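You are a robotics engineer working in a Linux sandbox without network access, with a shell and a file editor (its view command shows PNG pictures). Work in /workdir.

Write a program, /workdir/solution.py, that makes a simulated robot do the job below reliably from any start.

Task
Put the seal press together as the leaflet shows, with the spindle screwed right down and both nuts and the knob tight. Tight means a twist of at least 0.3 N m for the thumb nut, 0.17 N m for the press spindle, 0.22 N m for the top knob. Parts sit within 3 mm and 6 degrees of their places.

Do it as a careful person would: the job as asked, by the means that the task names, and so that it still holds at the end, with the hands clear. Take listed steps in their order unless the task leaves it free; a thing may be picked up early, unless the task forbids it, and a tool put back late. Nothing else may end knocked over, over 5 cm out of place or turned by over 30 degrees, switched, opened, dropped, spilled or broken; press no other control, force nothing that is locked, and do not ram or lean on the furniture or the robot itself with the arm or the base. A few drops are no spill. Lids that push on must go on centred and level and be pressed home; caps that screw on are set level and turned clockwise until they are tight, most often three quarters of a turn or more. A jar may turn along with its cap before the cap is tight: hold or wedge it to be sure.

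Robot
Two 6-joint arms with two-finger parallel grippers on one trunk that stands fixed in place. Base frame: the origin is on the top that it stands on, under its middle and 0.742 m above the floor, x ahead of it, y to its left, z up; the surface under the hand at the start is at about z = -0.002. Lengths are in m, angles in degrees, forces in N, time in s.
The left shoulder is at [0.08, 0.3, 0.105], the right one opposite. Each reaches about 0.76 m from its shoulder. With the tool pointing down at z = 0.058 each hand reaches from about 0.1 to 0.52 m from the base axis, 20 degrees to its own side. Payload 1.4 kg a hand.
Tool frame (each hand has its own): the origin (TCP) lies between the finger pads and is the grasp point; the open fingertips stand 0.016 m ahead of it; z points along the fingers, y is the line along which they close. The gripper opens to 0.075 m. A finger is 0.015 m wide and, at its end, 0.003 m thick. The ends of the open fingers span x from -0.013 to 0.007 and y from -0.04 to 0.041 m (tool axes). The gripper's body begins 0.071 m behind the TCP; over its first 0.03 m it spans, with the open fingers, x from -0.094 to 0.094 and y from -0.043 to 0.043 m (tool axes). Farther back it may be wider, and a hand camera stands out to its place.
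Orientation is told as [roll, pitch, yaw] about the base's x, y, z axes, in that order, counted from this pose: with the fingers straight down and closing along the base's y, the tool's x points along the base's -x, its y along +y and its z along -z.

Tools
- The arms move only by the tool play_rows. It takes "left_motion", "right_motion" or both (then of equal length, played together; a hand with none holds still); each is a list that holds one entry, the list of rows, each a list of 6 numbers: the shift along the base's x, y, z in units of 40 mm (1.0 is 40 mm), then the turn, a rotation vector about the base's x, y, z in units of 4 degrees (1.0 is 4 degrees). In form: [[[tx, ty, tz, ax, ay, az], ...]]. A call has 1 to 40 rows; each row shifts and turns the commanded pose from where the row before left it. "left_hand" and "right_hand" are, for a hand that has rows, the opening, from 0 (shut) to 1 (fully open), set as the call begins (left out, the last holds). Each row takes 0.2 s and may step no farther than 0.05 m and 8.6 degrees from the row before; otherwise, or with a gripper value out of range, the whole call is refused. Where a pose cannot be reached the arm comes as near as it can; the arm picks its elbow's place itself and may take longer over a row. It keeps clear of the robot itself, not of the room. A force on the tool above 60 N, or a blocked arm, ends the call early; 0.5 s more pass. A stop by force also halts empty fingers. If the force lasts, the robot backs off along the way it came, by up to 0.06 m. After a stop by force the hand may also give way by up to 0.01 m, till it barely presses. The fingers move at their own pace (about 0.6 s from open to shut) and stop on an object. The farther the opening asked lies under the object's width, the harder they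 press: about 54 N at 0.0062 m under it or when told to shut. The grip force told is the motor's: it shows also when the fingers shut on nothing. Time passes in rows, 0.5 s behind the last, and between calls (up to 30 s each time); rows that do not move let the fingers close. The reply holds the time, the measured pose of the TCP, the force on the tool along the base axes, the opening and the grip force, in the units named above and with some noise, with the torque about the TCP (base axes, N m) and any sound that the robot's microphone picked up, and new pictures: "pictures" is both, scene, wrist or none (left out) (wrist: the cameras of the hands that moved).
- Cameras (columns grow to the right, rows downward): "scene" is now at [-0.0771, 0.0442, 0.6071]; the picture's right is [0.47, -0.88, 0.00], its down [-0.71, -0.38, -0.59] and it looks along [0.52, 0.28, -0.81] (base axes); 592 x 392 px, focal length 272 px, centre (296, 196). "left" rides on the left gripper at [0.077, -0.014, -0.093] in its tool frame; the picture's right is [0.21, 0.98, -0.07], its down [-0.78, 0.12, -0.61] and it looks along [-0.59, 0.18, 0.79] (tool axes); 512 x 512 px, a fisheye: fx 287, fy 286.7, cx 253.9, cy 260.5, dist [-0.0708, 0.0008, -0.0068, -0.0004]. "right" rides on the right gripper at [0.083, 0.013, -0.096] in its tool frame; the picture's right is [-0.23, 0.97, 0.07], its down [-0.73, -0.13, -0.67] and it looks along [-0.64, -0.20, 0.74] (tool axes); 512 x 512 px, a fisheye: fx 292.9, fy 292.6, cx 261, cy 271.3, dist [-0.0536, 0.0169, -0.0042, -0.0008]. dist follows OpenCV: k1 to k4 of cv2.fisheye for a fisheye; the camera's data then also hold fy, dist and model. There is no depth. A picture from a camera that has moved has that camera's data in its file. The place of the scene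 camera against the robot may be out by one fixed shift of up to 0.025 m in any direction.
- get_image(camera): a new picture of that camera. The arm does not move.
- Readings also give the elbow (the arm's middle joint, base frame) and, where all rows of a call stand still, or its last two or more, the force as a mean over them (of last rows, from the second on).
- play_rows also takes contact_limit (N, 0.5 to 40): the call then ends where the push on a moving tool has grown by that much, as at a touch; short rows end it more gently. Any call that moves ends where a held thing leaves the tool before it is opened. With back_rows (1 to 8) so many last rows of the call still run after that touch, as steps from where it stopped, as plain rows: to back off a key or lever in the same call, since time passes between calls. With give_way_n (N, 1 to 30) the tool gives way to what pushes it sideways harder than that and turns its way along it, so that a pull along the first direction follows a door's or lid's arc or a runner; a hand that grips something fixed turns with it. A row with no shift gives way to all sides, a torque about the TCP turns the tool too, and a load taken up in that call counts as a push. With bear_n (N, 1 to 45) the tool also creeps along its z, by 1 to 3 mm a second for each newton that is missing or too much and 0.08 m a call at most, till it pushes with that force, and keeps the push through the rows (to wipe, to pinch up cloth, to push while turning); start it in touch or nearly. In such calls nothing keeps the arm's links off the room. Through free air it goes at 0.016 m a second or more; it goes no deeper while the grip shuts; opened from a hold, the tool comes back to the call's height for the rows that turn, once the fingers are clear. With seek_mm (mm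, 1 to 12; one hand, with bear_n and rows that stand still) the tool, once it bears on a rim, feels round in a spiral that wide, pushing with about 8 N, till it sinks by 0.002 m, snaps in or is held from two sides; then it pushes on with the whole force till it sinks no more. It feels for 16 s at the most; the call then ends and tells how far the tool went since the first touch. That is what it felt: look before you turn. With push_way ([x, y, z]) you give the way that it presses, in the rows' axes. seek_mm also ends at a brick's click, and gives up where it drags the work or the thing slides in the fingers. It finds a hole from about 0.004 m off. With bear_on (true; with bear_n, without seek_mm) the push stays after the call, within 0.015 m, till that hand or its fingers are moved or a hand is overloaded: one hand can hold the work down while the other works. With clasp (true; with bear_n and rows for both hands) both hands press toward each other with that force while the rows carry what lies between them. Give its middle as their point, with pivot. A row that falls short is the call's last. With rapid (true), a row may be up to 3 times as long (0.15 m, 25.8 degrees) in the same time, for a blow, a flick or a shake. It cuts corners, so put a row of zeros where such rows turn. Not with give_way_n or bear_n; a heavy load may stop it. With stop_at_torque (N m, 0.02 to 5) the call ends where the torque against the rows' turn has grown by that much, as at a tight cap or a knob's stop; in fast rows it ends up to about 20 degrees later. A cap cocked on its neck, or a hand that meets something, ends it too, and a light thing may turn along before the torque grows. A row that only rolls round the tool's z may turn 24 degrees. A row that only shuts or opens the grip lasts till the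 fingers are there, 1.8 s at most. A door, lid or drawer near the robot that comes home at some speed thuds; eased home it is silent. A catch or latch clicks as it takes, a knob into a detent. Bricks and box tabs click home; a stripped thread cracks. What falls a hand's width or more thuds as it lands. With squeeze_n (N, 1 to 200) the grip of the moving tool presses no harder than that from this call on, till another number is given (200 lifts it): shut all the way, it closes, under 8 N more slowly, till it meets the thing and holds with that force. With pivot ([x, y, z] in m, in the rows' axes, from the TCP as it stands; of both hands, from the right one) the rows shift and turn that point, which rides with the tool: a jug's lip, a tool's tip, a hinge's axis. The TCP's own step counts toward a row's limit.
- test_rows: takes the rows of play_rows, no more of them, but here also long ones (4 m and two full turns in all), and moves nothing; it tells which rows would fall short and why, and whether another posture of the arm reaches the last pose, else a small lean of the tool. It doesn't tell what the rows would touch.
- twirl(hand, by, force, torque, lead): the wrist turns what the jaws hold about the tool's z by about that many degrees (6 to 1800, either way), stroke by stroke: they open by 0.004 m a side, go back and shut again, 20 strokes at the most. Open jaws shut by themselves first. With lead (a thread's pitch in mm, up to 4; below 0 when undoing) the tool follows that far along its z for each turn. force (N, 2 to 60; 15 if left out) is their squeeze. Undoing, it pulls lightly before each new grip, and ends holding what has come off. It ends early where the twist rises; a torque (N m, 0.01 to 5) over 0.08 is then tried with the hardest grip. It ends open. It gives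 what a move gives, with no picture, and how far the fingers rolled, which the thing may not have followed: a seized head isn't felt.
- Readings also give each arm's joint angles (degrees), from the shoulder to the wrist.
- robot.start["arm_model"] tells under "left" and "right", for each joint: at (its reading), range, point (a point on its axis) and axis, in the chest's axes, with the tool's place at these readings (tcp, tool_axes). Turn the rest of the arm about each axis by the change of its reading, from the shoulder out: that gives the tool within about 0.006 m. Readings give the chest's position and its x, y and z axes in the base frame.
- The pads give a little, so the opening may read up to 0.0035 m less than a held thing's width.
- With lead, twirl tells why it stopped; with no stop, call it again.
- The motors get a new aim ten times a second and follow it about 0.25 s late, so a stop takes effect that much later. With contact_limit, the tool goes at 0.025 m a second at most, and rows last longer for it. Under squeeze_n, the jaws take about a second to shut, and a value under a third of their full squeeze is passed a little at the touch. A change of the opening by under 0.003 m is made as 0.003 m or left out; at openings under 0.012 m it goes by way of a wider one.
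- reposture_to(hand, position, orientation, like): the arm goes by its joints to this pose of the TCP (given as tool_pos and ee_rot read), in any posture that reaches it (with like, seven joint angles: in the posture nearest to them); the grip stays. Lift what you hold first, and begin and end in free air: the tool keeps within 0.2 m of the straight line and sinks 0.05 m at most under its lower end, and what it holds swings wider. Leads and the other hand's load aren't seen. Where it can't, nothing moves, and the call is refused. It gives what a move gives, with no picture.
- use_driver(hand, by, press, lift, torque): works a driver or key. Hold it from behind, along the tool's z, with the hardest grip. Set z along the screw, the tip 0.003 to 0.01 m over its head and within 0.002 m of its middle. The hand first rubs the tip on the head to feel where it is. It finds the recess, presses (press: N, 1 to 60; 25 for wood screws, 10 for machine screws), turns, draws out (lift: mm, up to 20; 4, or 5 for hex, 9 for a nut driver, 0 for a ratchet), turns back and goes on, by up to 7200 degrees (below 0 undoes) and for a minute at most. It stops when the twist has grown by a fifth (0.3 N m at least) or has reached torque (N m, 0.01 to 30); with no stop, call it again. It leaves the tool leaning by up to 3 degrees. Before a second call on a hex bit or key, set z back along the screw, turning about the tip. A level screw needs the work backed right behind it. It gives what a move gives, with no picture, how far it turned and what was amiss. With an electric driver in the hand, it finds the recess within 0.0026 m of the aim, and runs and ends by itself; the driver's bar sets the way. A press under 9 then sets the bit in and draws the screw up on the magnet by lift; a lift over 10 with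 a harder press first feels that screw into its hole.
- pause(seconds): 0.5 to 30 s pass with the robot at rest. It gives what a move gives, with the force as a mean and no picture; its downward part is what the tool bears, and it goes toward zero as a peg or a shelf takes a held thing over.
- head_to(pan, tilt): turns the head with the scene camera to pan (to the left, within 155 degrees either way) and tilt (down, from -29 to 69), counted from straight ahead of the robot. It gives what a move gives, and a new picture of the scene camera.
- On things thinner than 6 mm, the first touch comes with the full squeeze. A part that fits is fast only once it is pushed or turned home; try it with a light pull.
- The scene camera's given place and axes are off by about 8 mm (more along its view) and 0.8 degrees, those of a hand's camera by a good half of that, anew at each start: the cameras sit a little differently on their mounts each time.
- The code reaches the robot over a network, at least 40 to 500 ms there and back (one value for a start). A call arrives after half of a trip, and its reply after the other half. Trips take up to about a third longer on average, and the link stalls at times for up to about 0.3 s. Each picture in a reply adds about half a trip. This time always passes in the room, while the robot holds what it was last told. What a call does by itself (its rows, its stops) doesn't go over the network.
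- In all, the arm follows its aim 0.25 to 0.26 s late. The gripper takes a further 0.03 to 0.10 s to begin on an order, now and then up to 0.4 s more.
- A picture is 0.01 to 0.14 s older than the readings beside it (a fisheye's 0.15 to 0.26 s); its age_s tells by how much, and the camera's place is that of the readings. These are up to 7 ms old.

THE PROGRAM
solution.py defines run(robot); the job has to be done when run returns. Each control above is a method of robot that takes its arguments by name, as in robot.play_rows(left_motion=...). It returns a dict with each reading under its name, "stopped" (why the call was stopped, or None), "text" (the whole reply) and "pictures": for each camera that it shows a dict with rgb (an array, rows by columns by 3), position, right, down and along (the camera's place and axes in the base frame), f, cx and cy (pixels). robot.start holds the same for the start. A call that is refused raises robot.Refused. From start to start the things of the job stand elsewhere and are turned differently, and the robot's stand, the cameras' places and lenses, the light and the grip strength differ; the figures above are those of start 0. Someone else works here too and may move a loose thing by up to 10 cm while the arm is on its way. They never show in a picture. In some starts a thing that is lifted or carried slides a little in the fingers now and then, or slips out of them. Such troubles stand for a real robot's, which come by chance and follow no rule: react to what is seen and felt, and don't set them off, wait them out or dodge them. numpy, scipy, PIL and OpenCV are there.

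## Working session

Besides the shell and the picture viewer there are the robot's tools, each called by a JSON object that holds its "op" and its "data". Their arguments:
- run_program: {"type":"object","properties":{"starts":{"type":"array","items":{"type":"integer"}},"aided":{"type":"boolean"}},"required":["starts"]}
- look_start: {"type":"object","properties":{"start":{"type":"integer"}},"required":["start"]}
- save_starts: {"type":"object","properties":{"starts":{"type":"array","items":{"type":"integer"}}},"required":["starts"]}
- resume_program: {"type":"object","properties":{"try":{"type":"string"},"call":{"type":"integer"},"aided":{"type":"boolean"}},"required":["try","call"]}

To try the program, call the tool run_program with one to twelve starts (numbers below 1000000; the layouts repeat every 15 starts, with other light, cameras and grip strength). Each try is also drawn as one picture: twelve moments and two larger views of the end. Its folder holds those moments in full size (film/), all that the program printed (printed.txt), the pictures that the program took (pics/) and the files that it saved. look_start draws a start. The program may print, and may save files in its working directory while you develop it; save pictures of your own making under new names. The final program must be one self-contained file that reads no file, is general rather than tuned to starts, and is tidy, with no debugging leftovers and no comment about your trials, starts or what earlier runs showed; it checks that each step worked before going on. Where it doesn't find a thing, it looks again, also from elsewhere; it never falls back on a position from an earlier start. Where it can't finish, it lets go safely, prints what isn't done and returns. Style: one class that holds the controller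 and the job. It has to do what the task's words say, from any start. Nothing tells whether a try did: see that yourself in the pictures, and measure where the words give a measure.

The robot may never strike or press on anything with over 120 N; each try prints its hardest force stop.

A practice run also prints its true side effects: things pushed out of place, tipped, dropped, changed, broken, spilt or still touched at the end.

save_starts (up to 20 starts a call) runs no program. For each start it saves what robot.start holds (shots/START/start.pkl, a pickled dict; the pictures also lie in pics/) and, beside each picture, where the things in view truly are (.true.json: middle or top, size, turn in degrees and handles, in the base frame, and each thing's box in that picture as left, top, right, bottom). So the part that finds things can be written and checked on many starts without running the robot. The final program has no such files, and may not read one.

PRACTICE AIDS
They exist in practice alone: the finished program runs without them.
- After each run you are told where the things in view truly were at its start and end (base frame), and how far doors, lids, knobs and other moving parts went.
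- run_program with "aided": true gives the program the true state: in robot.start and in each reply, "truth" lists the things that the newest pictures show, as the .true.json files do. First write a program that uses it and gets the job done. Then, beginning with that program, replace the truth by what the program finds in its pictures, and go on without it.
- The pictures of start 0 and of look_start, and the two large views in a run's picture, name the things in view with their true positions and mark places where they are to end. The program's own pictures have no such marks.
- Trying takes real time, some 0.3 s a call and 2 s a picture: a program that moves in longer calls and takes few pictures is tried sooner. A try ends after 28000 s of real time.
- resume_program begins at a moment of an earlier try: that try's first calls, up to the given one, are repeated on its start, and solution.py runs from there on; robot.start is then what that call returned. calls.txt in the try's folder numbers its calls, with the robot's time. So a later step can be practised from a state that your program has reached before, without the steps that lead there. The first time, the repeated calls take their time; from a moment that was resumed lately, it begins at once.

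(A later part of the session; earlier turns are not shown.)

```bash
cd /workdir; cat src/50_core.py
```

```text
# ---------------------------------------------------------------- the controller and the job

class SealPress:
    """Trouble that a step can't get over is raised as RuntimeError."""

    def __init__(self, robot):
        self.robot, self.reply = robot, robot.start
        self.mean, self.doubt = np.zeros(0), np.zeros((0, 0))
        self.size_slot, self.table_slot = self.unknown([0.05], 1), self.unknown([0.006], -0.003)
        self.head = Record(shift=self.unknown([0.014] * 3), mount=self.unknown([0.008, 0.008, 0.012] + [0.8 * DEG] * 3))
        self.arms = [self.new_arm(hand) for hand in HANDS]
        self.missing = [Record(kind=kind, slot=self.unknown(np.zeros(6)), fitted=False) for kind in KIT]
        self.base, self.worker = self.missing[0], None
        self.things, self.done, self.leaflet, self.walls = [], [], [], []
        self.furniture = [lathe("robot", [(58, -20), (58, 25)], sides=12), lathe("robot", [(36, 0), (36, 700)], sides=12)]
        for arm in self.arms:
            x, y = arm.foot[:2] / MM
            self.furniture += [box("robot", 76, 204, -20, 22, x, y, 20), lathe("robot", [(48, 0), (48, 70)], x, y, 12),
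                               lathe("robot", [(62, 70), (62, 145)], x, y, 12)]

    # ------------------------------------------------------------ the estimate (an iterated Kalman filter)

    def unknown(self, spread, value=0):
        slot = slice(len(self.mean), len(self.mean) + len(spread))
        self.mean, self.doubt = np.pad(self.mean, (0, len(spread))), np.pad(self.doubt, (0, len(spread)))
        self.forget(slot, spread)
        self.mean[slot] = value
        return slot

    def forget(self, slot, spread, kept=0.0):
        self.mean[slot] *= kept
        self.doubt[slot] *= kept
        self.doubt[:, slot] *= kept
        self.doubt[slot, slot] += (1 - kept ** 2) * np.diag(np.square(spread))

    def linearise(self, function):
        values = function(self.mean + np.eye(len(self.mean) + 1, len(self.mean), -1) * 1e-6)
        return values[0], (values[1:] - values[0]).T / 1e-6

    def learn(self, miss, noise, gate=np.inf):
        """Takes in that miss(state) is zero within the noise, unless that is too unlikely."""
        before = self.mean
        for _ in range(3):
            value, slopes = self.linearise(miss)
            value = value + slopes @ (before - self.mean)
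            expected = slopes @ self.doubt @ slopes.T + noise
            gain = np.linalg.solve(expected, slopes @ self.doubt).T
            self.mean = before - gain @ value
        self.surprise = value @ np.linalg.solve(expected, value)
        if self.surprise > gate:
            self.mean = before
            return False
        rest = np.eye(len(before)) - gain @ slopes
        self.doubt = rest @ self.doubt @ rest.T + gain @ noise @ gain.T
        return True

    @property
    def size(self):
        return self.mean[self.size_slot][0]

    @property
    def mm(self):
        """One millimetre of the shapes, at the size of this kit."""
        return self.size * MM

    def new_arm(self, hand):
        told = told_tool(self.reply, hand)
        foot = np.array(self.reply["chest position"]) + [*self.reply["arm_model"][hand]["point"][0][:2], 0]
        joints = solve_joints(shift(*-foot) @ told)
        arm = Record(hand=hand, foot=foot, joints=joints, aim=joints, side=np.zeros(6), held=None, width=FULL_OPENING,
                     lens=inverse(told) @ told_camera(self.reply["pictures"][hand]), trained=False,
                     offset=self.unknown(np.array([0.7, 1, 1, 5, 1.5, 1.5]) * DEG), shift=self.unknown([0.03] * 3),
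                     give=self.unknown(np.array([0, 0.08, 0.15, 0.5, 1, 0]) * DEG, np.array([0, 0.07, 0.2, 0.7, 1.5, 0]) * DEG),
                     play=self.unknown([0.07 * DEG] * 6), drift=self.unknown([0.12 * DEG] * 6),
                     mount=self.unknown([0.004] * 3 + [0.45 * DEG] * 3))
        home = skeleton(HOME)[-1][:3, 3] + foot
        self.learn(lambda state: self.tool(arm, HOME, state)[..., :3, 3] - home, np.eye(3) * 0.005 ** 2)
        return arm

    def joint_errors(self, arm, joints, state):
        return (state[..., arm.offset] + state[..., arm.drift] + state[..., arm.give] * weight_torques(joints)
                - state[..., arm.play] * arm.side)

    def links(self, arm, joints, state):
        foot = pose(position=arm.foot + state[..., arm.shift])
        return [foot @ frame for frame in skeleton(joints + self.joint_errors(arm, joints, state))]

    def tool(self, arm, joints=None, state=None):
        """Where the tool truly is when the joints read so."""
        return self.links(arm, arm.joints if joints is None else joints, self.mean if state is None else state)[-1]

    def posture(self, arm, tool):
        """What the joints have to read for the tool truly to be there."""
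        joints = solve_joints(shift(*-arm.foot - self.mean[arm.shift]) @ tool)
        return joints - self.joint_errors(arm, joints - self.mean[arm.offset], self.mean)

    def camera(self, picture, state=None):
        state, arm = self.mean if state is None else state, picture["arm"]
        if arm is None:
            return pose(position=state[..., self.head.shift]) @ nudge(told_camera(picture), state[..., self.head.mount])
        return nudge(self.tool(arm, picture["joints"], state) @ arm.lens, state[..., arm.mount])

    def support(self, thing, state):
        """The frame that a thing moves with: a hand's, the base's or the table's."""
        for arm in self.arms:
            if arm.held is thing:
                return self.tool(arm, state=state)
        return self.place(self.base, state) if thing.fitted else shift(z=state[..., self.table_slot][..., 0])

    def place(self, thing, state=None):
        state = self.mean if state is None else state
        return self.support(thing, state) @ nudge(thing.rest, state[..., thing.slot])

    def expect(self, thing, place, spread):
        """From now on the thing is thought to be there, give or take spread (mm and degrees, in its support's axes)."""
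        thing.rest = inverse(self.support(thing, self.mean)) @ place
        self.forget(thing.slot, np.zeros(6))
        back, pivot = thing.rest[:3, :3].T, Z * MIDDLES[thing.kind]
        steps = np.block([[back, np.cross(pivot, back.T).T], [0 * back, back]]) * spread * ([MM] * 3 + [DEG] * 3)
        self.doubt[thing.slot, thing.slot] = steps @ steps.T

    def middle(self, thing):
        return carry(self.place(thing), Z * MIDDLES[thing.kind] * self.size)

    def solids(self, things):
        return [part for thing in things for part in moved(SHAPES[thing.kind], self.place(thing), self.size)]

    # ------------------------------------------------------------ looking

    def fingers(self, arm):
        return [part for side, shape in FINGERS.items() for part in moved(shape, shift(y=side * arm.width / 2))]

    def limbs(self, arm):
        frames = self.links(arm, arm.joints, self.mean)
        return [part for link, shape in LIMBS.items() for part in moved(shape, frames[link])]

    def develop(self, shot, arm=None):
        """A picture with its linear light and the mask of what the lens and the hand leave free."""
        light = cv2.GaussianBlur((shot["rgb"].astype(np.float32) / 160) ** 2.2, (0, 0), 0.7)
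        picture = dict(shot, arm=arm, light=light, joints=arm and arm.joints)
        picture["lit"] = np.pad(np.ones(np.subtract(light.shape[:2], 6), np.uint8), 3)
        if arm:
            rim = turn(Z, np.arange(90) * 4 * DEG) @ turn(Y, 63 * DEG)
            picture["lit"] &= cv2.fillConvexPoly(0 * picture["lit"], project(picture, rim[:, :3, 2]).astype(np.int32), 1)
        picture["free"] = picture["lit"].copy()
        for other in self.arms:
            shape = moved(self.fingers(arm) + PALM, self.tool(arm)) if other is arm else self.limbs(other)
            blot(picture["free"], picture, shape, inverse(self.camera(picture)))
        return picture

    def look(self, arm):
        self.follow(arm, [arm.aim], pictures="wrist")
        return self.develop(self.reply["pictures"][arm.hand], arm)

    def sight_fingers(self, picture):
        """Learns how the camera sits on the hand."""
        arm = picture["arm"]

        def view(state):
            return inverse(nudge(arm.lens, state[..., arm.mount]))
        fit = self.match(picture, self.fingers(arm), view, picture["lit"])
        if fit and fit.score > 0.55:
            self.learn(lambda state: gap(fit.frame, view(state)), self.fit_noise(fit, 0.004) * 3, 40)

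    def match(self, picture, shape, view, free, around=()):
        """The best fit of a shape near where view(state) expects it in the camera's axes."""
        prior = view(self.mean)
        slopes = self.linearise(lambda state: gap(prior, view(state)))[1]
        doubt = slopes @ self.doubt @ slopes.T + np.diag(np.square([0.3 * MM] * 3 + [0.15 * DEG] * 3))
        marks = outline(shape, inverse(prior)[:3, 3], around)
        edges = find_edges(picture, marks, prior, 2, free)
        if edges is None:
            return None
        blur = np.sqrt(np.percentile(((edges.slopes @ doubt) * edges.slopes).sum(1), 80))
        steps = np.random.default_rng(0).multivariate_normal(np.zeros(6), 2 * doubt, int(np.clip(blur ** 2, 4, 60)))
        steps[0] = 0
        reaches = (8, 5, 3) if blur > 4 else (4, 3)
        fits = [fit_outline(picture, marks, nudge(prior, step), prior, 4 * doubt, reaches, free) for step in steps]
        best = max(filter(None, fits), key=lambda fit: fit.support.sum() * fit.score, default=None)
        if best is None:
            return None
        marks = outline(shape, inverse(best.frame)[:3, 3], around)
        return fit_outline(picture, marks, best.frame, prior, 9 * doubt, (3, 2, 2), free)

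    @staticmethod
    def fit_noise(fit, size_error):
        sight = inverse(fit.frame)[:3, 3] * size_error
        noise = 2 * np.linalg.inv(fit.knowledge + np.eye(6)) + np.diag(np.square([0.1 * MM] * 3 + [0.05 * DEG] * 3))
        noise[:3, :3] += np.outer(sight, sight)
        return noise

    def view_of(self, thing, picture):
        """For a state, the pose in the camera's axes that a thing of size 1 would need to look like this one."""
        return lambda state: rescaled(inverse(self.camera(picture, state)) @ self.place(thing, state), 1 / state[..., self.size_slot])

    def sight(self, thing, picture):
        """Looks for a thing where it is expected and learns from it. Tells whether it is there, or None if it is hidden."""
        view, others = self.view_of(thing, picture), self.solids(other for other in self.things if other is not thing)
        around = moved(others + self.leaflet, rescaled(inverse(self.place(thing)), 1 / self.size), 1 / self.size)
        fit = self.match(picture, SHAPES[thing.kind], view, picture["free"], around)
        if fit is None or fit.length.sum() < (40 if picture["arm"] else 20):
            return None
        noise = self.fit_noise(fit, 0.008 if thing.kind in ROUND else 0.002)
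        return bool(fit.score > 0.5) and self.learn(lambda state: gap(fit.frame, view(state)), noise, 40)

    # ------------------------------------------------------------ moving

    def call(self, name, **arguments):
        self.reply = getattr(self.robot, name)(**arguments)
        for arm in self.arms:
            joints = solve_joints(shift(*-arm.foot) @ told_tool(self.reply, arm.hand)) - PLAY * arm.side
            if norm(joints - arm.joints) > 0.1 * DEG:
                self.forget(arm.drift, [0.12 * DEG] * 6, 0.85 * np.exp(-norm(joints - arm.joints)))
            arm.joints, arm.width = joints, self.reply[arm.hand + "_grip_width"]

    def follow(self, arm, path, opening=None, **options):
        """Plays one row for each posture. A joint that turns back is sent across its dead band at once."""
        aims = [arm.aim + DEAD_BAND * arm.side]
        for joints in path:
            arm.side = np.clip(arm.side + (joints - arm.aim) / (0.04 * DEG), -1, 1)
            arm.aim = joints
            aims.append(joints + DEAD_BAND * arm.side)
        tools = skeleton(np.array(aims))[-1]
        turns = Rotation.from_matrix((tools[1:] @ inverse(tools[:-1]))[:, :3, :3]).as_rotvec()
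        rows = []
        for row in np.c_[np.diff(tools[:, :3, 3], axis=0) / 0.04, turns / (4 * DEG)]:
            count = int(max(norm(row[:3]) / 1.24, norm(row[3:]) / 2.14) / (3 if options.get("rapid") else 1)) + 1
            rows += [(row / count).tolist()] * count
        if opening is not None:
            options[arm.hand + "_hand"] = float(np.clip(opening / FULL_OPENING, 0, 1))
        for first in range(0, len(rows), 40):
            self.call("play_rows", **{arm.hand + "_motion": [rows[first:first + 40]]}, **options)
            if self.reply["stopped"]:
                arm.aim = arm.joints
                return False
        return True

    def line(self, arm, goal, stride=0.3):
        """Postures along the straight way from the present aim to a pose of the tool."""
        start = self.tool(arm, arm.aim)
        corners = self.posture(arm, nudge(start, np.linspace(0, 1, 7)[1:, None] * gap(start, goal)))
        return spread_rows([arm.aim, *np.clip(corners, *LIMITS)], stride)

    def slide(self, arm, goal, stride=0.3, **options):
        return self.follow(arm, self.line(arm, goal, stride), **options)

    def rise(self, arm, height, stride=0.3):
        self.slide(arm, shift(z=height) @ self.tool(arm), stride)
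        arm.aim = arm.joints

    def grip(self, arm, opening, squeeze=200):
        self.follow(arm, [arm.aim], opening, squeeze_n=squeeze)

    def body(self, arm, path, width):
        """Beads that cover the arm at each posture, and their radii."""
        frames = self.links(arm, np.asarray(path), self.mean)
        finger_beads = FINGER_BEADS + [0, width / 2, 0, 0]
        lens = nudge(arm.lens, self.mean[arm.mount]) @ shift(z=-0.008)
        groups = {**ARM_BEADS, 6: np.vstack([HAND_BEADS, finger_beads, finger_beads * [1, -1, 1, 1], [*lens[:3, 3], 0.019]])}
        return (np.concatenate([carry(frames[link], group[:, :3]) for link, group in groups.items()], 1),
                np.concatenate([group[:, 3] for group in groups.values()]))

    def obstacles(self, arm, *spared):
        """The solids that an arm has to keep off; the table is the last."""
        things = (thing for thing in self.things if not any(thing is free for free in (arm.held, *spared)))
        return [*self.furniture, *self.leaflet, *self.walls, *self.limbs(self.other(arm)), *self.solids(things),
                *moved(TABLE, shift(z=self.mean[self.table_slot][0]))]

    def other(self, arm):
        return self.arms[arm is self.arms[0]]

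    def clearance(self, arm, path, obstacles, width=None):
        points, radii = self.body(arm, path, arm.width if width is None else width)
        if arm.held:
            load = np.vstack([part.points[::9] for part in self.solids([arm.held])])
            load = carry(self.tool(arm, np.asarray(path)) @ inverse(self.tool(arm)), load)
            points, radii = np.concatenate([points, load], 1), np.pad(radii, (0, load.shape[1]))
        return room_between(points, radii, obstacles)

    def travel(self, arm, goal, opening=None):
        """Goes to a posture by the shortest of some ways that keeps well clear of everything."""
        start, obstacles, width = arm.aim, self.obstacles(arm), max(arm.width, opening or 0)
        routes = [[start, goal]]
        for height, radius in product((0.24, 0.3, 0.36, 0.42), (0.5, 0.36, 0.27, 0.18)):
            first, second = hoist(start, height, radius), hoist(goal, height, radius)
            routes += [[start, *stops, goal] for stops in ([first], [second], [first, second])
                       if joint_room(np.array(stops)).min() > -DEG]
        best, best_spare = None, -np.inf
        for route in sorted(routes, key=lambda route: norm(np.diff(route, axis=0)[:, :4]).sum()):
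            path = np.vstack([start, spread_rows(route, 0.35)])
            room = self.clearance(arm, path, obstacles, width)
            along = np.arange(len(path)) * 0.002
            wanted = np.minimum(0.025, np.minimum(0.7 * room[0] + along, 0.7 * room[-1] + along[::-1]))
            spare = (room - wanted)[1:].min()
            if spare > best_spare:
                best, best_spare = route, spare
            if spare >= 0:
                break
        if best_spare < -0.02:
            raise RuntimeError("no clear way for the arm")
        arrived = self.follow(arm, spread_rows(best), opening)
        arm.aim = arm.joints
        if not arrived or np.abs(arm.joints - goal).max() > 6 * DEG:
            raise RuntimeError(f"the {arm.hand} arm did not arrive ({self.reply['stopped']})")

    def settle(self, arm, goal, way=-Z):
        """Goes to a pose nearby so that every joint ends ready to move on along way, without slack."""
        joints, onward = self.posture(arm, np.array([goal, shift(*0.01 * way) @ goal]))
        side = np.where(np.abs(onward - joints) > 0.1 * DEG, np.sign(onward - joints), np.where(arm.side < 0, -1, 1))
        back = joints - side * 1.5 * DEAD_BAND
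        self.follow(arm, np.clip([*spread_rows([arm.aim, back], 0.4), back, (back + joints) / 2, joints], *LIMITS))
        arm.aim = arm.joints
```

```bash
cd /workdir; cat src/60_find.py src/70_job.py
```

```text
    # ------------------------------------------------------------ finding things

    def open_table(self, picture):
        """The mask of where the picture shows the table, or things on it that aren't known yet."""
        mask, eye = picture["free"].copy(), self.camera(picture)
        ways = sight_lines(picture, np.c_[columns, rows]) @ eye[:3, :3].T
        mask[rows, columns] = self.within_reach(eye[:3, 3] - ways * eye[2, 3] / np.minimum(ways[:, 2:], -1e-3))
        blot(mask, picture, self.furniture + self.leaflet, inverse(eye), 2)
        return blot(mask, picture, self.solids(self.things), inverse(eye), 1)

    def within_reach(self, points):
        near = np.min([norm(points[:, :2] - arm.foot[:2]) for arm in self.arms], 0) < 0.9
        walled = [(points @ wall.planes[:, :3].T + wall.planes[:, 3]).max(1) < 0 for wall in self.walls]
        return near & (points[:, 0] > -0.12) & ~np.any(walled, 0)

    def resting(self, kind, face, points, spins):
        """Poses of a thing that lies on that face with its middle over these points."""
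        rest = turn(Y, face * DEG) @ shift(z=-MIDDLES[kind] * self.size)
        height = self.mean[self.table_slot][0] - min(part.corners[:, 2].min() for part in moved(SHAPES[kind], rest, self.size))
        height += 5.5 * self.mm * (kind == "spindle" and face == 0)
        if kind != "base":
            on_base = (np.abs(carry(inverse(self.place(self.base)), points)[:, :2]) < np.array([110, 45]) * self.mm).all(1)
            height = height + 14.7 * self.mm * on_base
        return shift(points[:, 0], points[:, 1], height) @ turn(Z, spins) @ rest

    def guesses(self, thing, picture, maps, points):
        """The few places where the colours look most like the thing, with a way to score a pose by them."""
        for face in FACES.get(thing.kind, (0,)):
            lean = turn(Y, face * DEG)
            probes = {paint: carry(inverse(lean), tops) for paint, tops in top_points(moved(SHAPES[thing.kind], lean)).items()}

            def score(places):
                return paint_score(picture, maps, probes, rescaled(inverse(self.camera(picture)) @ places, 1 / self.size))
            middle = min(((norm((lean[:3, :3] @ (point - Z * MIDDLES[thing.kind]))[:2]), paint, point[None])
                          for paint in probes for point in probes[paint]), key=lambda entry: entry[0])
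            frames = rescaled(inverse(self.camera(picture)) @ self.resting(thing.kind, face, points, 0), 1 / self.size)
            hint = paint_score(picture, maps, dict([middle[1:]]), frames)
            likely = points[np.argsort(-hint)[:min(1500, np.count_nonzero(hint > 0.15))]]
            if not len(likely):
                continue
            spins = [0] if thing.kind in ROUND and face != 90 else np.arange(0, 360 if face else 180, 7.5) * DEG
            scores = np.array([score(self.resting(thing.kind, face, likely, spin)) for spin in spins])
            for _ in range(4):
                spin, index = np.unravel_index(scores.argmax(), scores.shape)
                if scores[spin, index] > 0.25:
                    yield self.resting(thing.kind, face, likely[[index]], spins[spin])[0], probes
                scores[:, norm(likely - likely[index]) < 0.025] = 0

    def judge(self, thing, picture, maps, free, place, probes):
        """How strongly the picture shows the thing near that place (0 if it doesn't), and just where."""
        self.expect(thing, place, (5, 5, 3, 1.5, 1.5, 6))
        view, known = self.view_of(thing, picture), np.arange(len(self.mean))
        own = (known >= thing.slot.start) & (known < thing.slot.stop) | (known == self.size_slot.start)
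        fit = self.match(picture, SHAPES[thing.kind], lambda state: view(np.where(own, state, self.mean)), free)
        if fit is None:
            return 0, place
        colour = paint_score(picture, maps, probes, fit.frame[None])[0]
        self.verdict = fit, colour
        sound = fit.score > 0.55 and fit.shown > 0.6 and fit.length.sum() > 20 and colour > 0.3
        found = self.camera(picture) @ rescaled(fit.frame, self.size)
        sight = found[:3, 3] - self.camera(picture)[:3, 3]
        spin = heading((found @ inverse(place))[:, 0])
        return (sound * fit.score ** 2 * colour * fit.length.sum() ** 0.5,
                pose((turn(Z, spin) @ place)[:3, :3], found[:3, 3] + sight * (place - found)[2, 3] / sight[2]))

    def discover(self, picture):
        """Looks for the missing things in a picture, the large ones first."""
        free, eye = self.open_table(picture), self.camera(picture)
        if free.sum() < 2000:
            return
        maps = paint_maps(picture, free, 0.08 * picture["f"] / eye[2, 3])
        points = np.array(list(product(np.arange(-0.1, 0.95, 0.004), np.arange(-0.9, 0.9, 0.004), [0.015])))
        hints = cv2.dilate(np.max(list(maps.values()), 0) * free, np.ones((5, 5)))
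        pixels = project(picture, carry(inverse(eye), points)).round().astype(int).clip(0, np.subtract(free.shape[::-1], 1))
        hints = hints[pixels[:, 1], pixels[:, 0]]
        points = points[np.argsort(-hints)[:np.clip(np.count_nonzero(hints > 0.25), 1, 30000)]]
        for thing in sorted(self.missing, key=lambda thing: KIT.index(thing.kind)):
            maps = {paint: values * free for paint, values in maps.items()}
            trials = [self.judge(thing, picture, maps, free, *guess) for guess in self.guesses(thing, picture, maps, points)]
            merit, place = max(trials, key=lambda trial: trial[0], default=(0, None))
            if merit:
                self.welcome(thing, place, picture)
                blot(free, picture, self.solids([thing]), inverse(self.camera(picture)), 1)

    def welcome(self, thing, place, picture):
        """Takes a thing as found, and gives up smaller ones that were only a piece of it."""
        self.expect(thing, place, (30, 30, 0, 0, 0, 5) if thing is self.base else (12, 12, 0.5, 0.5, 0.5, 4))
        self.sight(thing, picture)
        for other in list(self.things):
            if (KIT.index(other.kind) > KIT.index(thing.kind) and not other.fitted
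                    and room_between(self.middle(other)[None, None], 0, self.solids([thing]))[0] < 0.003):
                self.lose(other)
        self.missing = [other for other in self.missing if other is not thing]
        self.things.append(thing)

    def lose(self, thing):
        self.things = [other for other in self.things if other is not thing]
        self.missing = [other for other in self.missing if other is not thing] + [thing]
        thing.fitted = False

    def place_leaflet(self, picture):
        """Finds the leaflet, and takes the room behind it as walled off."""
        base = self.place(self.base)
        base = base @ turn(Z, np.pi * (base[:2, 1] @ (base - self.camera(picture))[:2, 3] < 0))
        front, width = find_leaflet(picture, inverse(self.camera(picture)) @ base)
        corners = [(x, y, z) for x in (-500, 500) for y, z in ((0, 0), (0, 15), (360, 632), (460, 0))]
        self.leaflet = moved([solid("paper", corners, 40)], base @ front, width)
        self.walls = moved([box("wall", 4000, 2000, -100, 1500, 0, 1000, 500)], base @ shift(y=front[1, 3] + 0.45 * width))

    # ------------------------------------------------------------ viewpoints

    def view(self, arm, point, height, roll=0, tilt=0):
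        """A picture of a point from about that height above it, with the hand turned about so."""
        bearing = heading(point - arm.foot)
        rolls, tilts, backs, ups = np.array(list(product(np.arange(-100, 101, 25) * DEG, np.arange(0, 46, 15) * DEG,
                                                         (-0.1, -0.04, 0, 0.05, 0.1, 0.2), (0, 0.04)))).T
        frames = shift(*point) @ shift(z=height + ups) @ turn(Z, bearing) @ shift(-backs)
        tools = frames @ turn(Y, -tilts) @ turn(Z, rolls) @ DOWN
        postures = self.posture(arm, tools)
        sights = unit(carry(inverse(tools), [point])[:, 0] - arm.lens[:3, 3])
        cost = (np.abs(rolls - roll) + np.abs(tilts - tilt) + 4 * np.abs(backs) + 5 * ups
                + 8 * np.maximum(norm(sights - unit(np.array([-0.3, 0, 1]))) - 0.2, 0))
        cost[joint_room(postures) < 2 * DEG] = np.inf
        order = np.argsort(cost)[:min(100, np.isfinite(cost).sum())]
        margin = 0.02 if arm.trained else 0.035
        clear = order[self.clearance(arm, postures[order], self.obstacles(arm), FULL_OPENING) > margin] if len(order) else []
        if not len(clear):
            raise RuntimeError("no place to look from")
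        self.travel(arm, postures[clear[0]], None if arm.held else FULL_OPENING)
        return self.look(arm)

    def sight_all(self, picture, reach=0.3):
        """Sights what lies near the camera, and tells which things were where they are expected."""
        eye, held = self.camera(picture)[:3, 3], picture["arm"] and picture["arm"].held
        return [thing for thing in self.things if norm(self.middle(thing) - eye) < reach + 0.15 * (thing is self.base)
                and thing is not held and self.sight(thing, picture)]

    def train(self, arm):
        """Learns an arm's errors from views of the base."""
        for roll, tilt in ((0, 0), (-75, 0), (-50, 30), (25, 30), (75, 0)):
            picture = self.view(arm, self.middle(self.base), 0.16, roll * DEG, tilt * DEG)
            self.sight_fingers(picture)
            self.sight_all(picture)
        arm.trained = True

    # ------------------------------------------------------------ choosing a grasp

    def grasp(self, kind, spins, tilts):
        """Poses of the tool on a part, in the part's axes."""
        height = PARTS[kind].grip * self.mm + 0.002 * np.abs(np.sin(2 * tilts)) * (np.abs(tilts) < 47 * DEG)
        return shift(z=height) @ turn(Z, spins) @ turn(Y, -tilts) @ DOWN @ shift(z=-0.008)

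    def grasps(self, kind, place):
        """The grasps that come from above on a part at that place, with level jaws, and their tilts against its axis."""
        up = place[2, :3]
        spins = heading(up) + np.arange(24) * 15 * DEG if kind in ROUND else (0, np.pi)
        spins, tilts = np.array(list(product(spins, np.arange(-24, 24) * 7.5 * DEG))).T
        grasps = self.grasp(kind, spins, tilts)
        good = (grasps[:, :3, 2] @ up < -np.cos(47 * DEG)) & (np.abs(grasps[:, :3, 1] @ up) < 0.2)
        return grasps[good], tilts[good]

    def rate(self, arm, tools, lifts, width, *spared):
        """A cost for each pose at which to grip or let go, coming from that far off."""
        low, high = self.posture(arm, tools), self.posture(arm, pose(position=lifts) @ tools)
        slack = np.minimum(joint_room(low), joint_room(high))
        cost = np.where(slack > 0, np.abs(low[:, 5]) + np.maximum(4 - slack / DEG, 0) / 2, np.inf)
        good = np.flatnonzero(slack > 0)
        if len(good):
            *obstacles, table = self.obstacles(arm, *spared)
            room = room_between(*self.body(arm, [*low[good], *high[good]], width), obstacles).reshape(2, -1).min(0)
            cost[good] += np.where(room > 0, np.maximum(0.012 - room, 0) / 0.003, np.inf)
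            cost[good] += np.where(room_between(*self.body(arm, low[good], width), [table]) > -0.001, 0, np.inf)
        return cost

    def lifts(self, kind, places, grasps):
        """The way by which the hand comes and goes: along the fingers, but straight up from the spindle's block."""
        standing = (places[..., 2, 2:3] > 0.7) & (kind == "spindle")
        return np.where(standing, 0.04 * Z, 0.035 * unit(0.5 * Z - (places @ grasps)[..., :3, 2]))

    def rate_grasps(self, arm, thing, places, grasps):
        width = PARTS[thing.kind].width * self.mm + 0.014
        return self.rate(arm, places @ grasps, self.lifts(thing.kind, places, grasps), width, thing)

    def seats(self, kind, x):
        """The poses, in the base's axes, in which a part may go home."""
        centre, spins = [x * self.mm, 0], np.arange(24) * 15 * DEG if kind in ROUND else np.array([0, np.pi])
        for host in self.things:
            if host.fitted and host.kind == HOSTS.get(kind):
                place = inverse(self.place(self.base)) @ self.place(host)
                centre, spins = carry(place, Z * 0.04)[:2], spins + wrap(heading(place[:, 0]), np.pi / 2)
        return shift(*centre, PARTS[kind].seat * self.mm) @ turn(Z, spins)

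    def rate_seats(self, thing, seats, grasp):
        arm, part, tools = self.worker, PARTS[thing.kind], self.place(self.base) @ seats @ grasp
        cost = self.rate(arm, tools, Z * ((part.gates[0] - part.seat) * self.mm + 0.01), part.width * self.mm + 0.01, thing)
        if part.pitch:
            return np.max([np.roll(cost, step) for step in range(9)], 0)
        return cost + 12 * norm((seats @ grasp @ arm.lens)[:, :2, 3])

    def choose_grasp(self, thing, place, x):
        """The best grasp by which the working arm can take a part at that place and also fit it, if there is one."""
        grasps, tilts = self.grasps(thing.kind, place)
        cost = self.rate_grasps(self.worker, thing, place, grasps) + np.abs(tilts) / (8 * DEG)
        seats, best, least = self.seats(thing.kind, x), None, np.inf
        while cost.min(initial=np.inf) < least:
            index = cost.argmin()
            total = cost[index] + self.rate_seats(thing, seats, grasps[index]).min()
            if total < least:
                best, least = grasps[index], total
            cost[tilts == tilts[index]] = np.inf
        return best

    # ------------------------------------------------------------ taking a part

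    def take(self, arm, thing, grasp):
        part, lift = PARTS[thing.kind], self.lifts(thing.kind, self.place(thing), grasp)
        self.travel(arm, self.posture(arm, shift(*lift) @ self.place(thing) @ grasp), FULL_OPENING)
        for share in (0.9, 0.6, 0.6):
            self.settle(arm, shift(*share * lift) @ self.place(thing) @ grasp, -unit(lift))
            self.expect(thing, self.place(thing), (2, 2, 1, 0.3, 0.3, 1))
            if not self.sight(thing, self.look(arm)):
                raise RuntimeError(f"the {thing.kind} is not where it was")
            if share < 0.9 and norm(np.cross(unit(lift), (self.tool(arm) - self.place(thing) @ grasp)[:3, 3])) < 0.003:
                break
        self.grip(arm, part.width * self.mm + 0.014)
        self.slide(arm, self.place(thing) @ grasp, 0.15)
        place = self.place(thing)
        if (self.tool(arm) - place @ grasp)[2, 3] > 0.004:
            raise RuntimeError(f"the fingers met something at the {thing.kind}")
        self.grip(arm, 0, part.squeeze)
        hold, planned = inverse(self.tool(arm)) @ place, inverse(grasp)
        pivot = Z * part.grip * self.mm
        rotation = (turn(Y, gap(grasp, inverse(hold))[4] * -1) @ planned)[:3, :3]
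        arm.held = thing
        self.expect(thing, self.tool(arm) @ pose(rotation, carry(hold, pivot) * [1, 0, 1] - rotation @ pivot), np.zeros(6))
        self.check_grip(arm)
        self.slide(arm, shift(*lift) @ self.tool(arm))
        arm.aim = arm.joints
        self.sight_load(arm, self.look(arm))

    def check_grip(self, arm):
        if abs(arm.width + 0.0012 - PARTS[arm.held.kind].width * self.mm) > 0.004:
            raise RuntimeError(f"the {arm.held.kind} is not in the fingers")

    def sight_load(self, arm, picture):
        """Finds how the part sits in the fingers, also if it has slid."""
        self.check_grip(arm)
        for spread in ((0.7, 0.7, 0.7, 0.5, 0.5 if arm.held.kind in ROUND else 1.5, 0.5), (4, 1, 4, 1, 5, 1)):
            self.expect(arm.held, self.place(arm.held), spread)
            if self.sight(arm.held, picture):
                return
        raise RuntimeError(f"the {arm.held.kind} sits badly in the fingers")

    def let_go(self, arm, fitted, lift=0.04):
        thing, place = arm.held, self.place(arm.held)
        self.grip(arm, arm.width + 0.012)
        arm.held, thing.fitted = None, fitted
        self.expect(thing, place, (1.5, 1.5, 1.5, 1, 1, 1))
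        self.rise(arm, lift)

    # ------------------------------------------------------------ fitting a part

    def hand_for(self, arm, spot):
        """The pose of the tool that puts what it holds at a pose given in the base's axes."""
        return self.place(self.base) @ spot @ inverse(self.place(arm.held)) @ self.tool(arm)

    def spot(self, thing):
        return inverse(self.place(self.base)) @ self.place(thing)

    def hover(self, arm, spot, tolerance, looks):
        """Brings the held part to a pose given in the base's axes."""
        for attempt in range(looks + 2):
            self.settle(arm, self.hand_for(arm, spot))
            if attempt < looks:
                picture = self.look(arm)
                self.sight_load(arm, picture)
                self.sight_all(picture, 0.22)
            miss = gap(spot, self.spot(arm.held))
            if norm(miss[:2]) + (0 if arm.held.kind in ROUND else 0.03 * abs(miss[5])) < tolerance * (1 + attempt / 4):
                break
        arm.friction = self.reply[arm.hand + "_force"][2]

    def push(self, arm):
        """How hard the hand presses down, beyond what it read in free air."""
        return self.reply[arm.hand + "_force"][2] - arm.friction

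    def lower(self, arm, height, stride=0.08):
        """Aims the held part straight at a height over the base's foot, and tells how far it stays above that."""
        aim = self.tool(arm, arm.aim)
        lead = aim[2, 3] - self.tool(arm)[2, 3]
        self.slide(arm, shift(z=height - self.spot(arm.held)[2, 3] - lead) @ aim, stride)
        return self.spot(arm.held)[2, 3] - height

    def sink(self, arm, goal, step=0.002):
        """Lowers the held part step by step to a height, and tells whether nothing held it up."""
        start = self.spot(arm.held)[2, 3]
        heights = np.linspace(start, goal, max(int((start - goal) / step), 0) + 2)[1:]
        return all(self.lower(arm, height, 25 * step) < 0.003 and self.push(arm) < 6 for height in heights)

    def stir(self, arm, radius, twist):
        """Moves the held part round in a small circle and to and fro about its axis."""
        phase = np.linspace(0, 2 * np.pi, 10)[1:]
        size = np.r_[np.ones(8), 0] * radius
        centre = shift(*self.middle(arm.held))
        moves = shift(size * np.cos(phase), size * np.sin(phase)) @ centre @ turn(Z, twist * np.sin(phase)) @ inverse(centre)
        self.follow(arm, self.posture(arm, moves @ self.tool(arm, arm.aim)))

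    def pass_gate(self, arm, seat, gate):
        """Gets the held part past a rim at that height, by light taps round where the cameras show it."""
        for attempt, offset in enumerate(SEARCH):
            self.hover(arm, shift(*offset, gate + 0.004 - seat[2, 3]) @ seat, 0.7 * MM, (2, 1, 0, 0)[attempt % 4])
            self.sink(arm, gate - 0.005)
            if self.spot(arm.held)[2, 3] > gate - 0.003:
                self.stir(arm, 0.8 * MM, (8 if arm.held.kind == "fly arm" else 1) * DEG)
                self.sink(arm, gate - 0.005)
            if self.spot(arm.held)[2, 3] < gate - 0.003:
                return
            self.lower(arm, gate + 0.004)
            arm.aim = arm.joints
        raise RuntimeError(f"the {arm.held.kind} does not go on")

    def push_home(self, arm, seat):
        for _ in range(4):
            if self.sink(arm, seat[2, 3] + 0.003, 0.006):
                self.sink(arm, seat[2, 3] - 0.005)
            if self.spot(arm.held)[2, 3] < seat[2, 3] + 0.002:
                return
            self.stir(arm, 0.8 * MM, 1 * DEG)

    def fit(self, thing, x):
        arm, part, seats = self.worker, PARTS[thing.kind], self.seats(thing.kind, x)
        seat = seats[self.rate_seats(thing, seats, inverse(self.place(thing)) @ self.tool(arm)).argmin()]
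        above = shift(z=(part.gates[0] - part.seat) * self.mm + 0.012) @ seat
        self.travel(arm, np.clip(self.posture(arm, self.hand_for(arm, above)), *LIMITS))
        picture = self.look(arm)
        self.sight_load(arm, picture)
        self.sight_all(picture, 0.22)
        if part.pitch:
            self.start_thread(arm, seat, part.gates[0] * self.mm)
        else:
            for gate in part.gates:
                self.pass_gate(arm, seat, gate * self.mm)
            self.push_home(arm, seat)
        self.let_go(arm, True, 0.03)
        self.sight_all(self.look(arm))

    # ------------------------------------------------------------ screwing

    def arc(self, arm, thing, tool, angles):
        """Postures that turn a pose of the tool about a part's axis, and follow its thread."""
        centre = shift(*self.place(thing)[:3, 3])
        lead = shift(z=angles * PARTS[thing.kind].pitch * MM / (2 * np.pi))
        return self.posture(arm, lead @ centre @ turn(Z, angles) @ inverse(centre) @ tool)

    def sweep(self, arm, thing, tool):
        """The angles, falling, through which that pose of the tool can be turned about a part."""
        angles = np.arange(48, -49, -1) * 5 * DEG
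        postures = self.arc(arm, thing, tool, angles)
        room = room_between(*self.body(arm, postures, PARTS[thing.kind].width * self.mm + 0.012), self.obstacles(arm, thing))
        bad = (joint_room(postures) < DEG) | (room < 0.001) | (norm(np.gradient(postures, axis=0)) > 15 * DEG)
        run = np.cumsum(bad)
        return angles[(run == run[48]) & ~bad & ~bad[48]]

    def stroke(self, arm, thing, tool, angles, stride=1.7, **options):
        return self.follow(arm, spread_rows([arm.aim, *self.arc(arm, thing, tool, angles)], stride), rapid=True, **options)

    def is_fast(self, arm):
        """Pulls lightly on the held part."""
        rest = self.spot(arm.held)[2, 3]
        for lift in np.arange(1, 8, 1.5) * MM:
            self.lower(arm, rest + lift)
            if self.push(arm) < -12:
                self.lower(arm, rest)
                return True
        return False

    def start_thread(self, arm, seat, gate):
        """Sets the held part on its thread and turns it till a light pull shows that it has caught."""
        thing = arm.held
        for offset in SEARCH:
            self.hover(arm, shift(*offset, gate + 0.004 - seat[2, 3]) @ seat, 0.7 * MM, 2)
            self.sink(arm, seat[2, 3])
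            tool = self.tool(arm, arm.aim)
            angles = self.sweep(arm, thing, tool)
            self.stroke(arm, thing, tool, np.r_[0, angles[angles < 0]], 1, stop_at_torque=0.25)
            if self.is_fast(arm):
                return
            self.lower(arm, gate + 0.004)
            arm.aim = arm.joints
        raise RuntimeError(f"the {thing.kind} does not catch its thread")

    def screw_down(self, thing):
        """Turns a part that has caught its thread, stroke by stroke, till it is tight."""
        arm, part = self.worker, PARTS[thing.kind]
        upright = shift(*self.place(thing)[:3, 3]) @ turn(Z, heading(self.middle(thing) - arm.foot))
        spins, tilts = np.array(list(product((0, -70, 70), (0, 6, 12, 18, 24, 30)))).T * DEG
        options = [(tool, self.sweep(arm, thing, tool), tilt) for tool, tilt in zip(upright @ self.grasp(thing.kind, spins, tilts), tilts)]
        tool, angles, _ = max(options, key=lambda option: len(option[1]) - option[2] / (2 * DEG))
        opening = part.width * self.mm + 0.012
        self.travel(arm, np.clip(self.posture(arm, tool @ shift(z=-0.03)), *LIMITS), opening)
        self.slide(arm, tool, 0.2)
        now, turned, drags, tight = 0, 0, [0.05], False
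        while turned < 10 * 2 * np.pi and not tight:
            self.stroke(arm, thing, tool, angles[angles >= now][::-1])
            arm.aim = arm.joints
            self.grip(arm, 0, 25)
            start = heading(self.tool(arm)[:, 1])
            free = self.stroke(arm, thing, tool, angles, stop_at_torque=0.2)
            drags += [self.twist(arm)] * free
            self.grip(arm, opening)
            swept = (start - heading(self.tool(arm)[:, 1]) + 0.2) % (2 * np.pi) - 0.2
            now, turned = angles[0] - swept, turned + max(swept, 3)
            tool = shift(z=-swept * part.pitch * MM / (2 * np.pi)) @ tool
            if not free:
                now, tight = self.tighten(thing, tool, now, angles, np.median(drags) + part.twist)
        self.slide(arm, self.tool(arm) @ shift(z=-0.03))

    def twist(self, arm):
        return self.reply[arm.hand + "_ft_torque"][2]

    def tighten(self, thing, tool, now, angles, needed):
        """Turns on in small steps with the hardest grip, till the twist is well over what is needed or the pads slip.
        Tells the angle reached and whether the part is tight."""
        arm, start, twists = self.worker, min(angles[0], angles.mean() + 25 * DEG), []
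        self.stroke(arm, thing, tool, np.linspace(now, start, 12))
        arm.aim = arm.joints
        self.grip(arm, 0)
        for now in angles[angles < start][:14]:
            self.follow(arm, self.arc(arm, thing, tool, np.array([now])))
            twists.append(self.twist(arm) - needed)
            if np.count_nonzero(np.array(twists) > 0.25) > 1 or twists[-1] > 0.4:
                break
        self.grip(arm, arm.width + 0.013)
        return now, max(twists) > 0.08

    def find_square(self, spindle):
        """Learns how the square of the spindle has come to stand."""
        vote = 0
        for roll in (-60, -20, 20, 60):
            picture = self.view(self.worker, self.middle(spindle), 0.05, roll * DEG, 15 * DEG)
            self.sight_all(picture)
            vote += square_vote(picture, rescaled(inverse(self.camera(picture)) @ self.place(spindle), 1 / self.size))
        self.expect(spindle, self.place(spindle) @ turn(Z, np.angle(vote) / 4), (0.3, 0.3, 0.5, 0.2, 0.2, 0))

    def step(self, kind, x):
        thing = min((thing for thing in self.things if thing.kind == kind and not thing.fitted),
                    key=lambda thing: norm(self.middle(thing) - self.middle(self.base)))
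        self.sight_all(self.view(self.worker, self.middle(thing), 0.09))
        grasp = self.choose_grasp(thing, self.place(thing), x)
        if grasp is None:
            raise RuntimeError("no grasp")
        self.take(self.worker, thing, grasp)
        self.fit(thing, x)
        if PARTS[kind].pitch:
            self.screw_down(thing)
            self.expect(thing, self.place(self.base) @ self.seats(kind, x)[0], (1, 1, 2, 0.3, 0.3, 0))
            self.sight_all(self.look(self.worker))
        if kind == "spindle":
            self.find_square(thing)

    def work(self):
        if self.base is None:
            self.survey()
        for step in STEPS[len(self.done):]:
            self.step(*step)
            self.done.append(step)


def run(robot):
    SealPress(robot).work()
```

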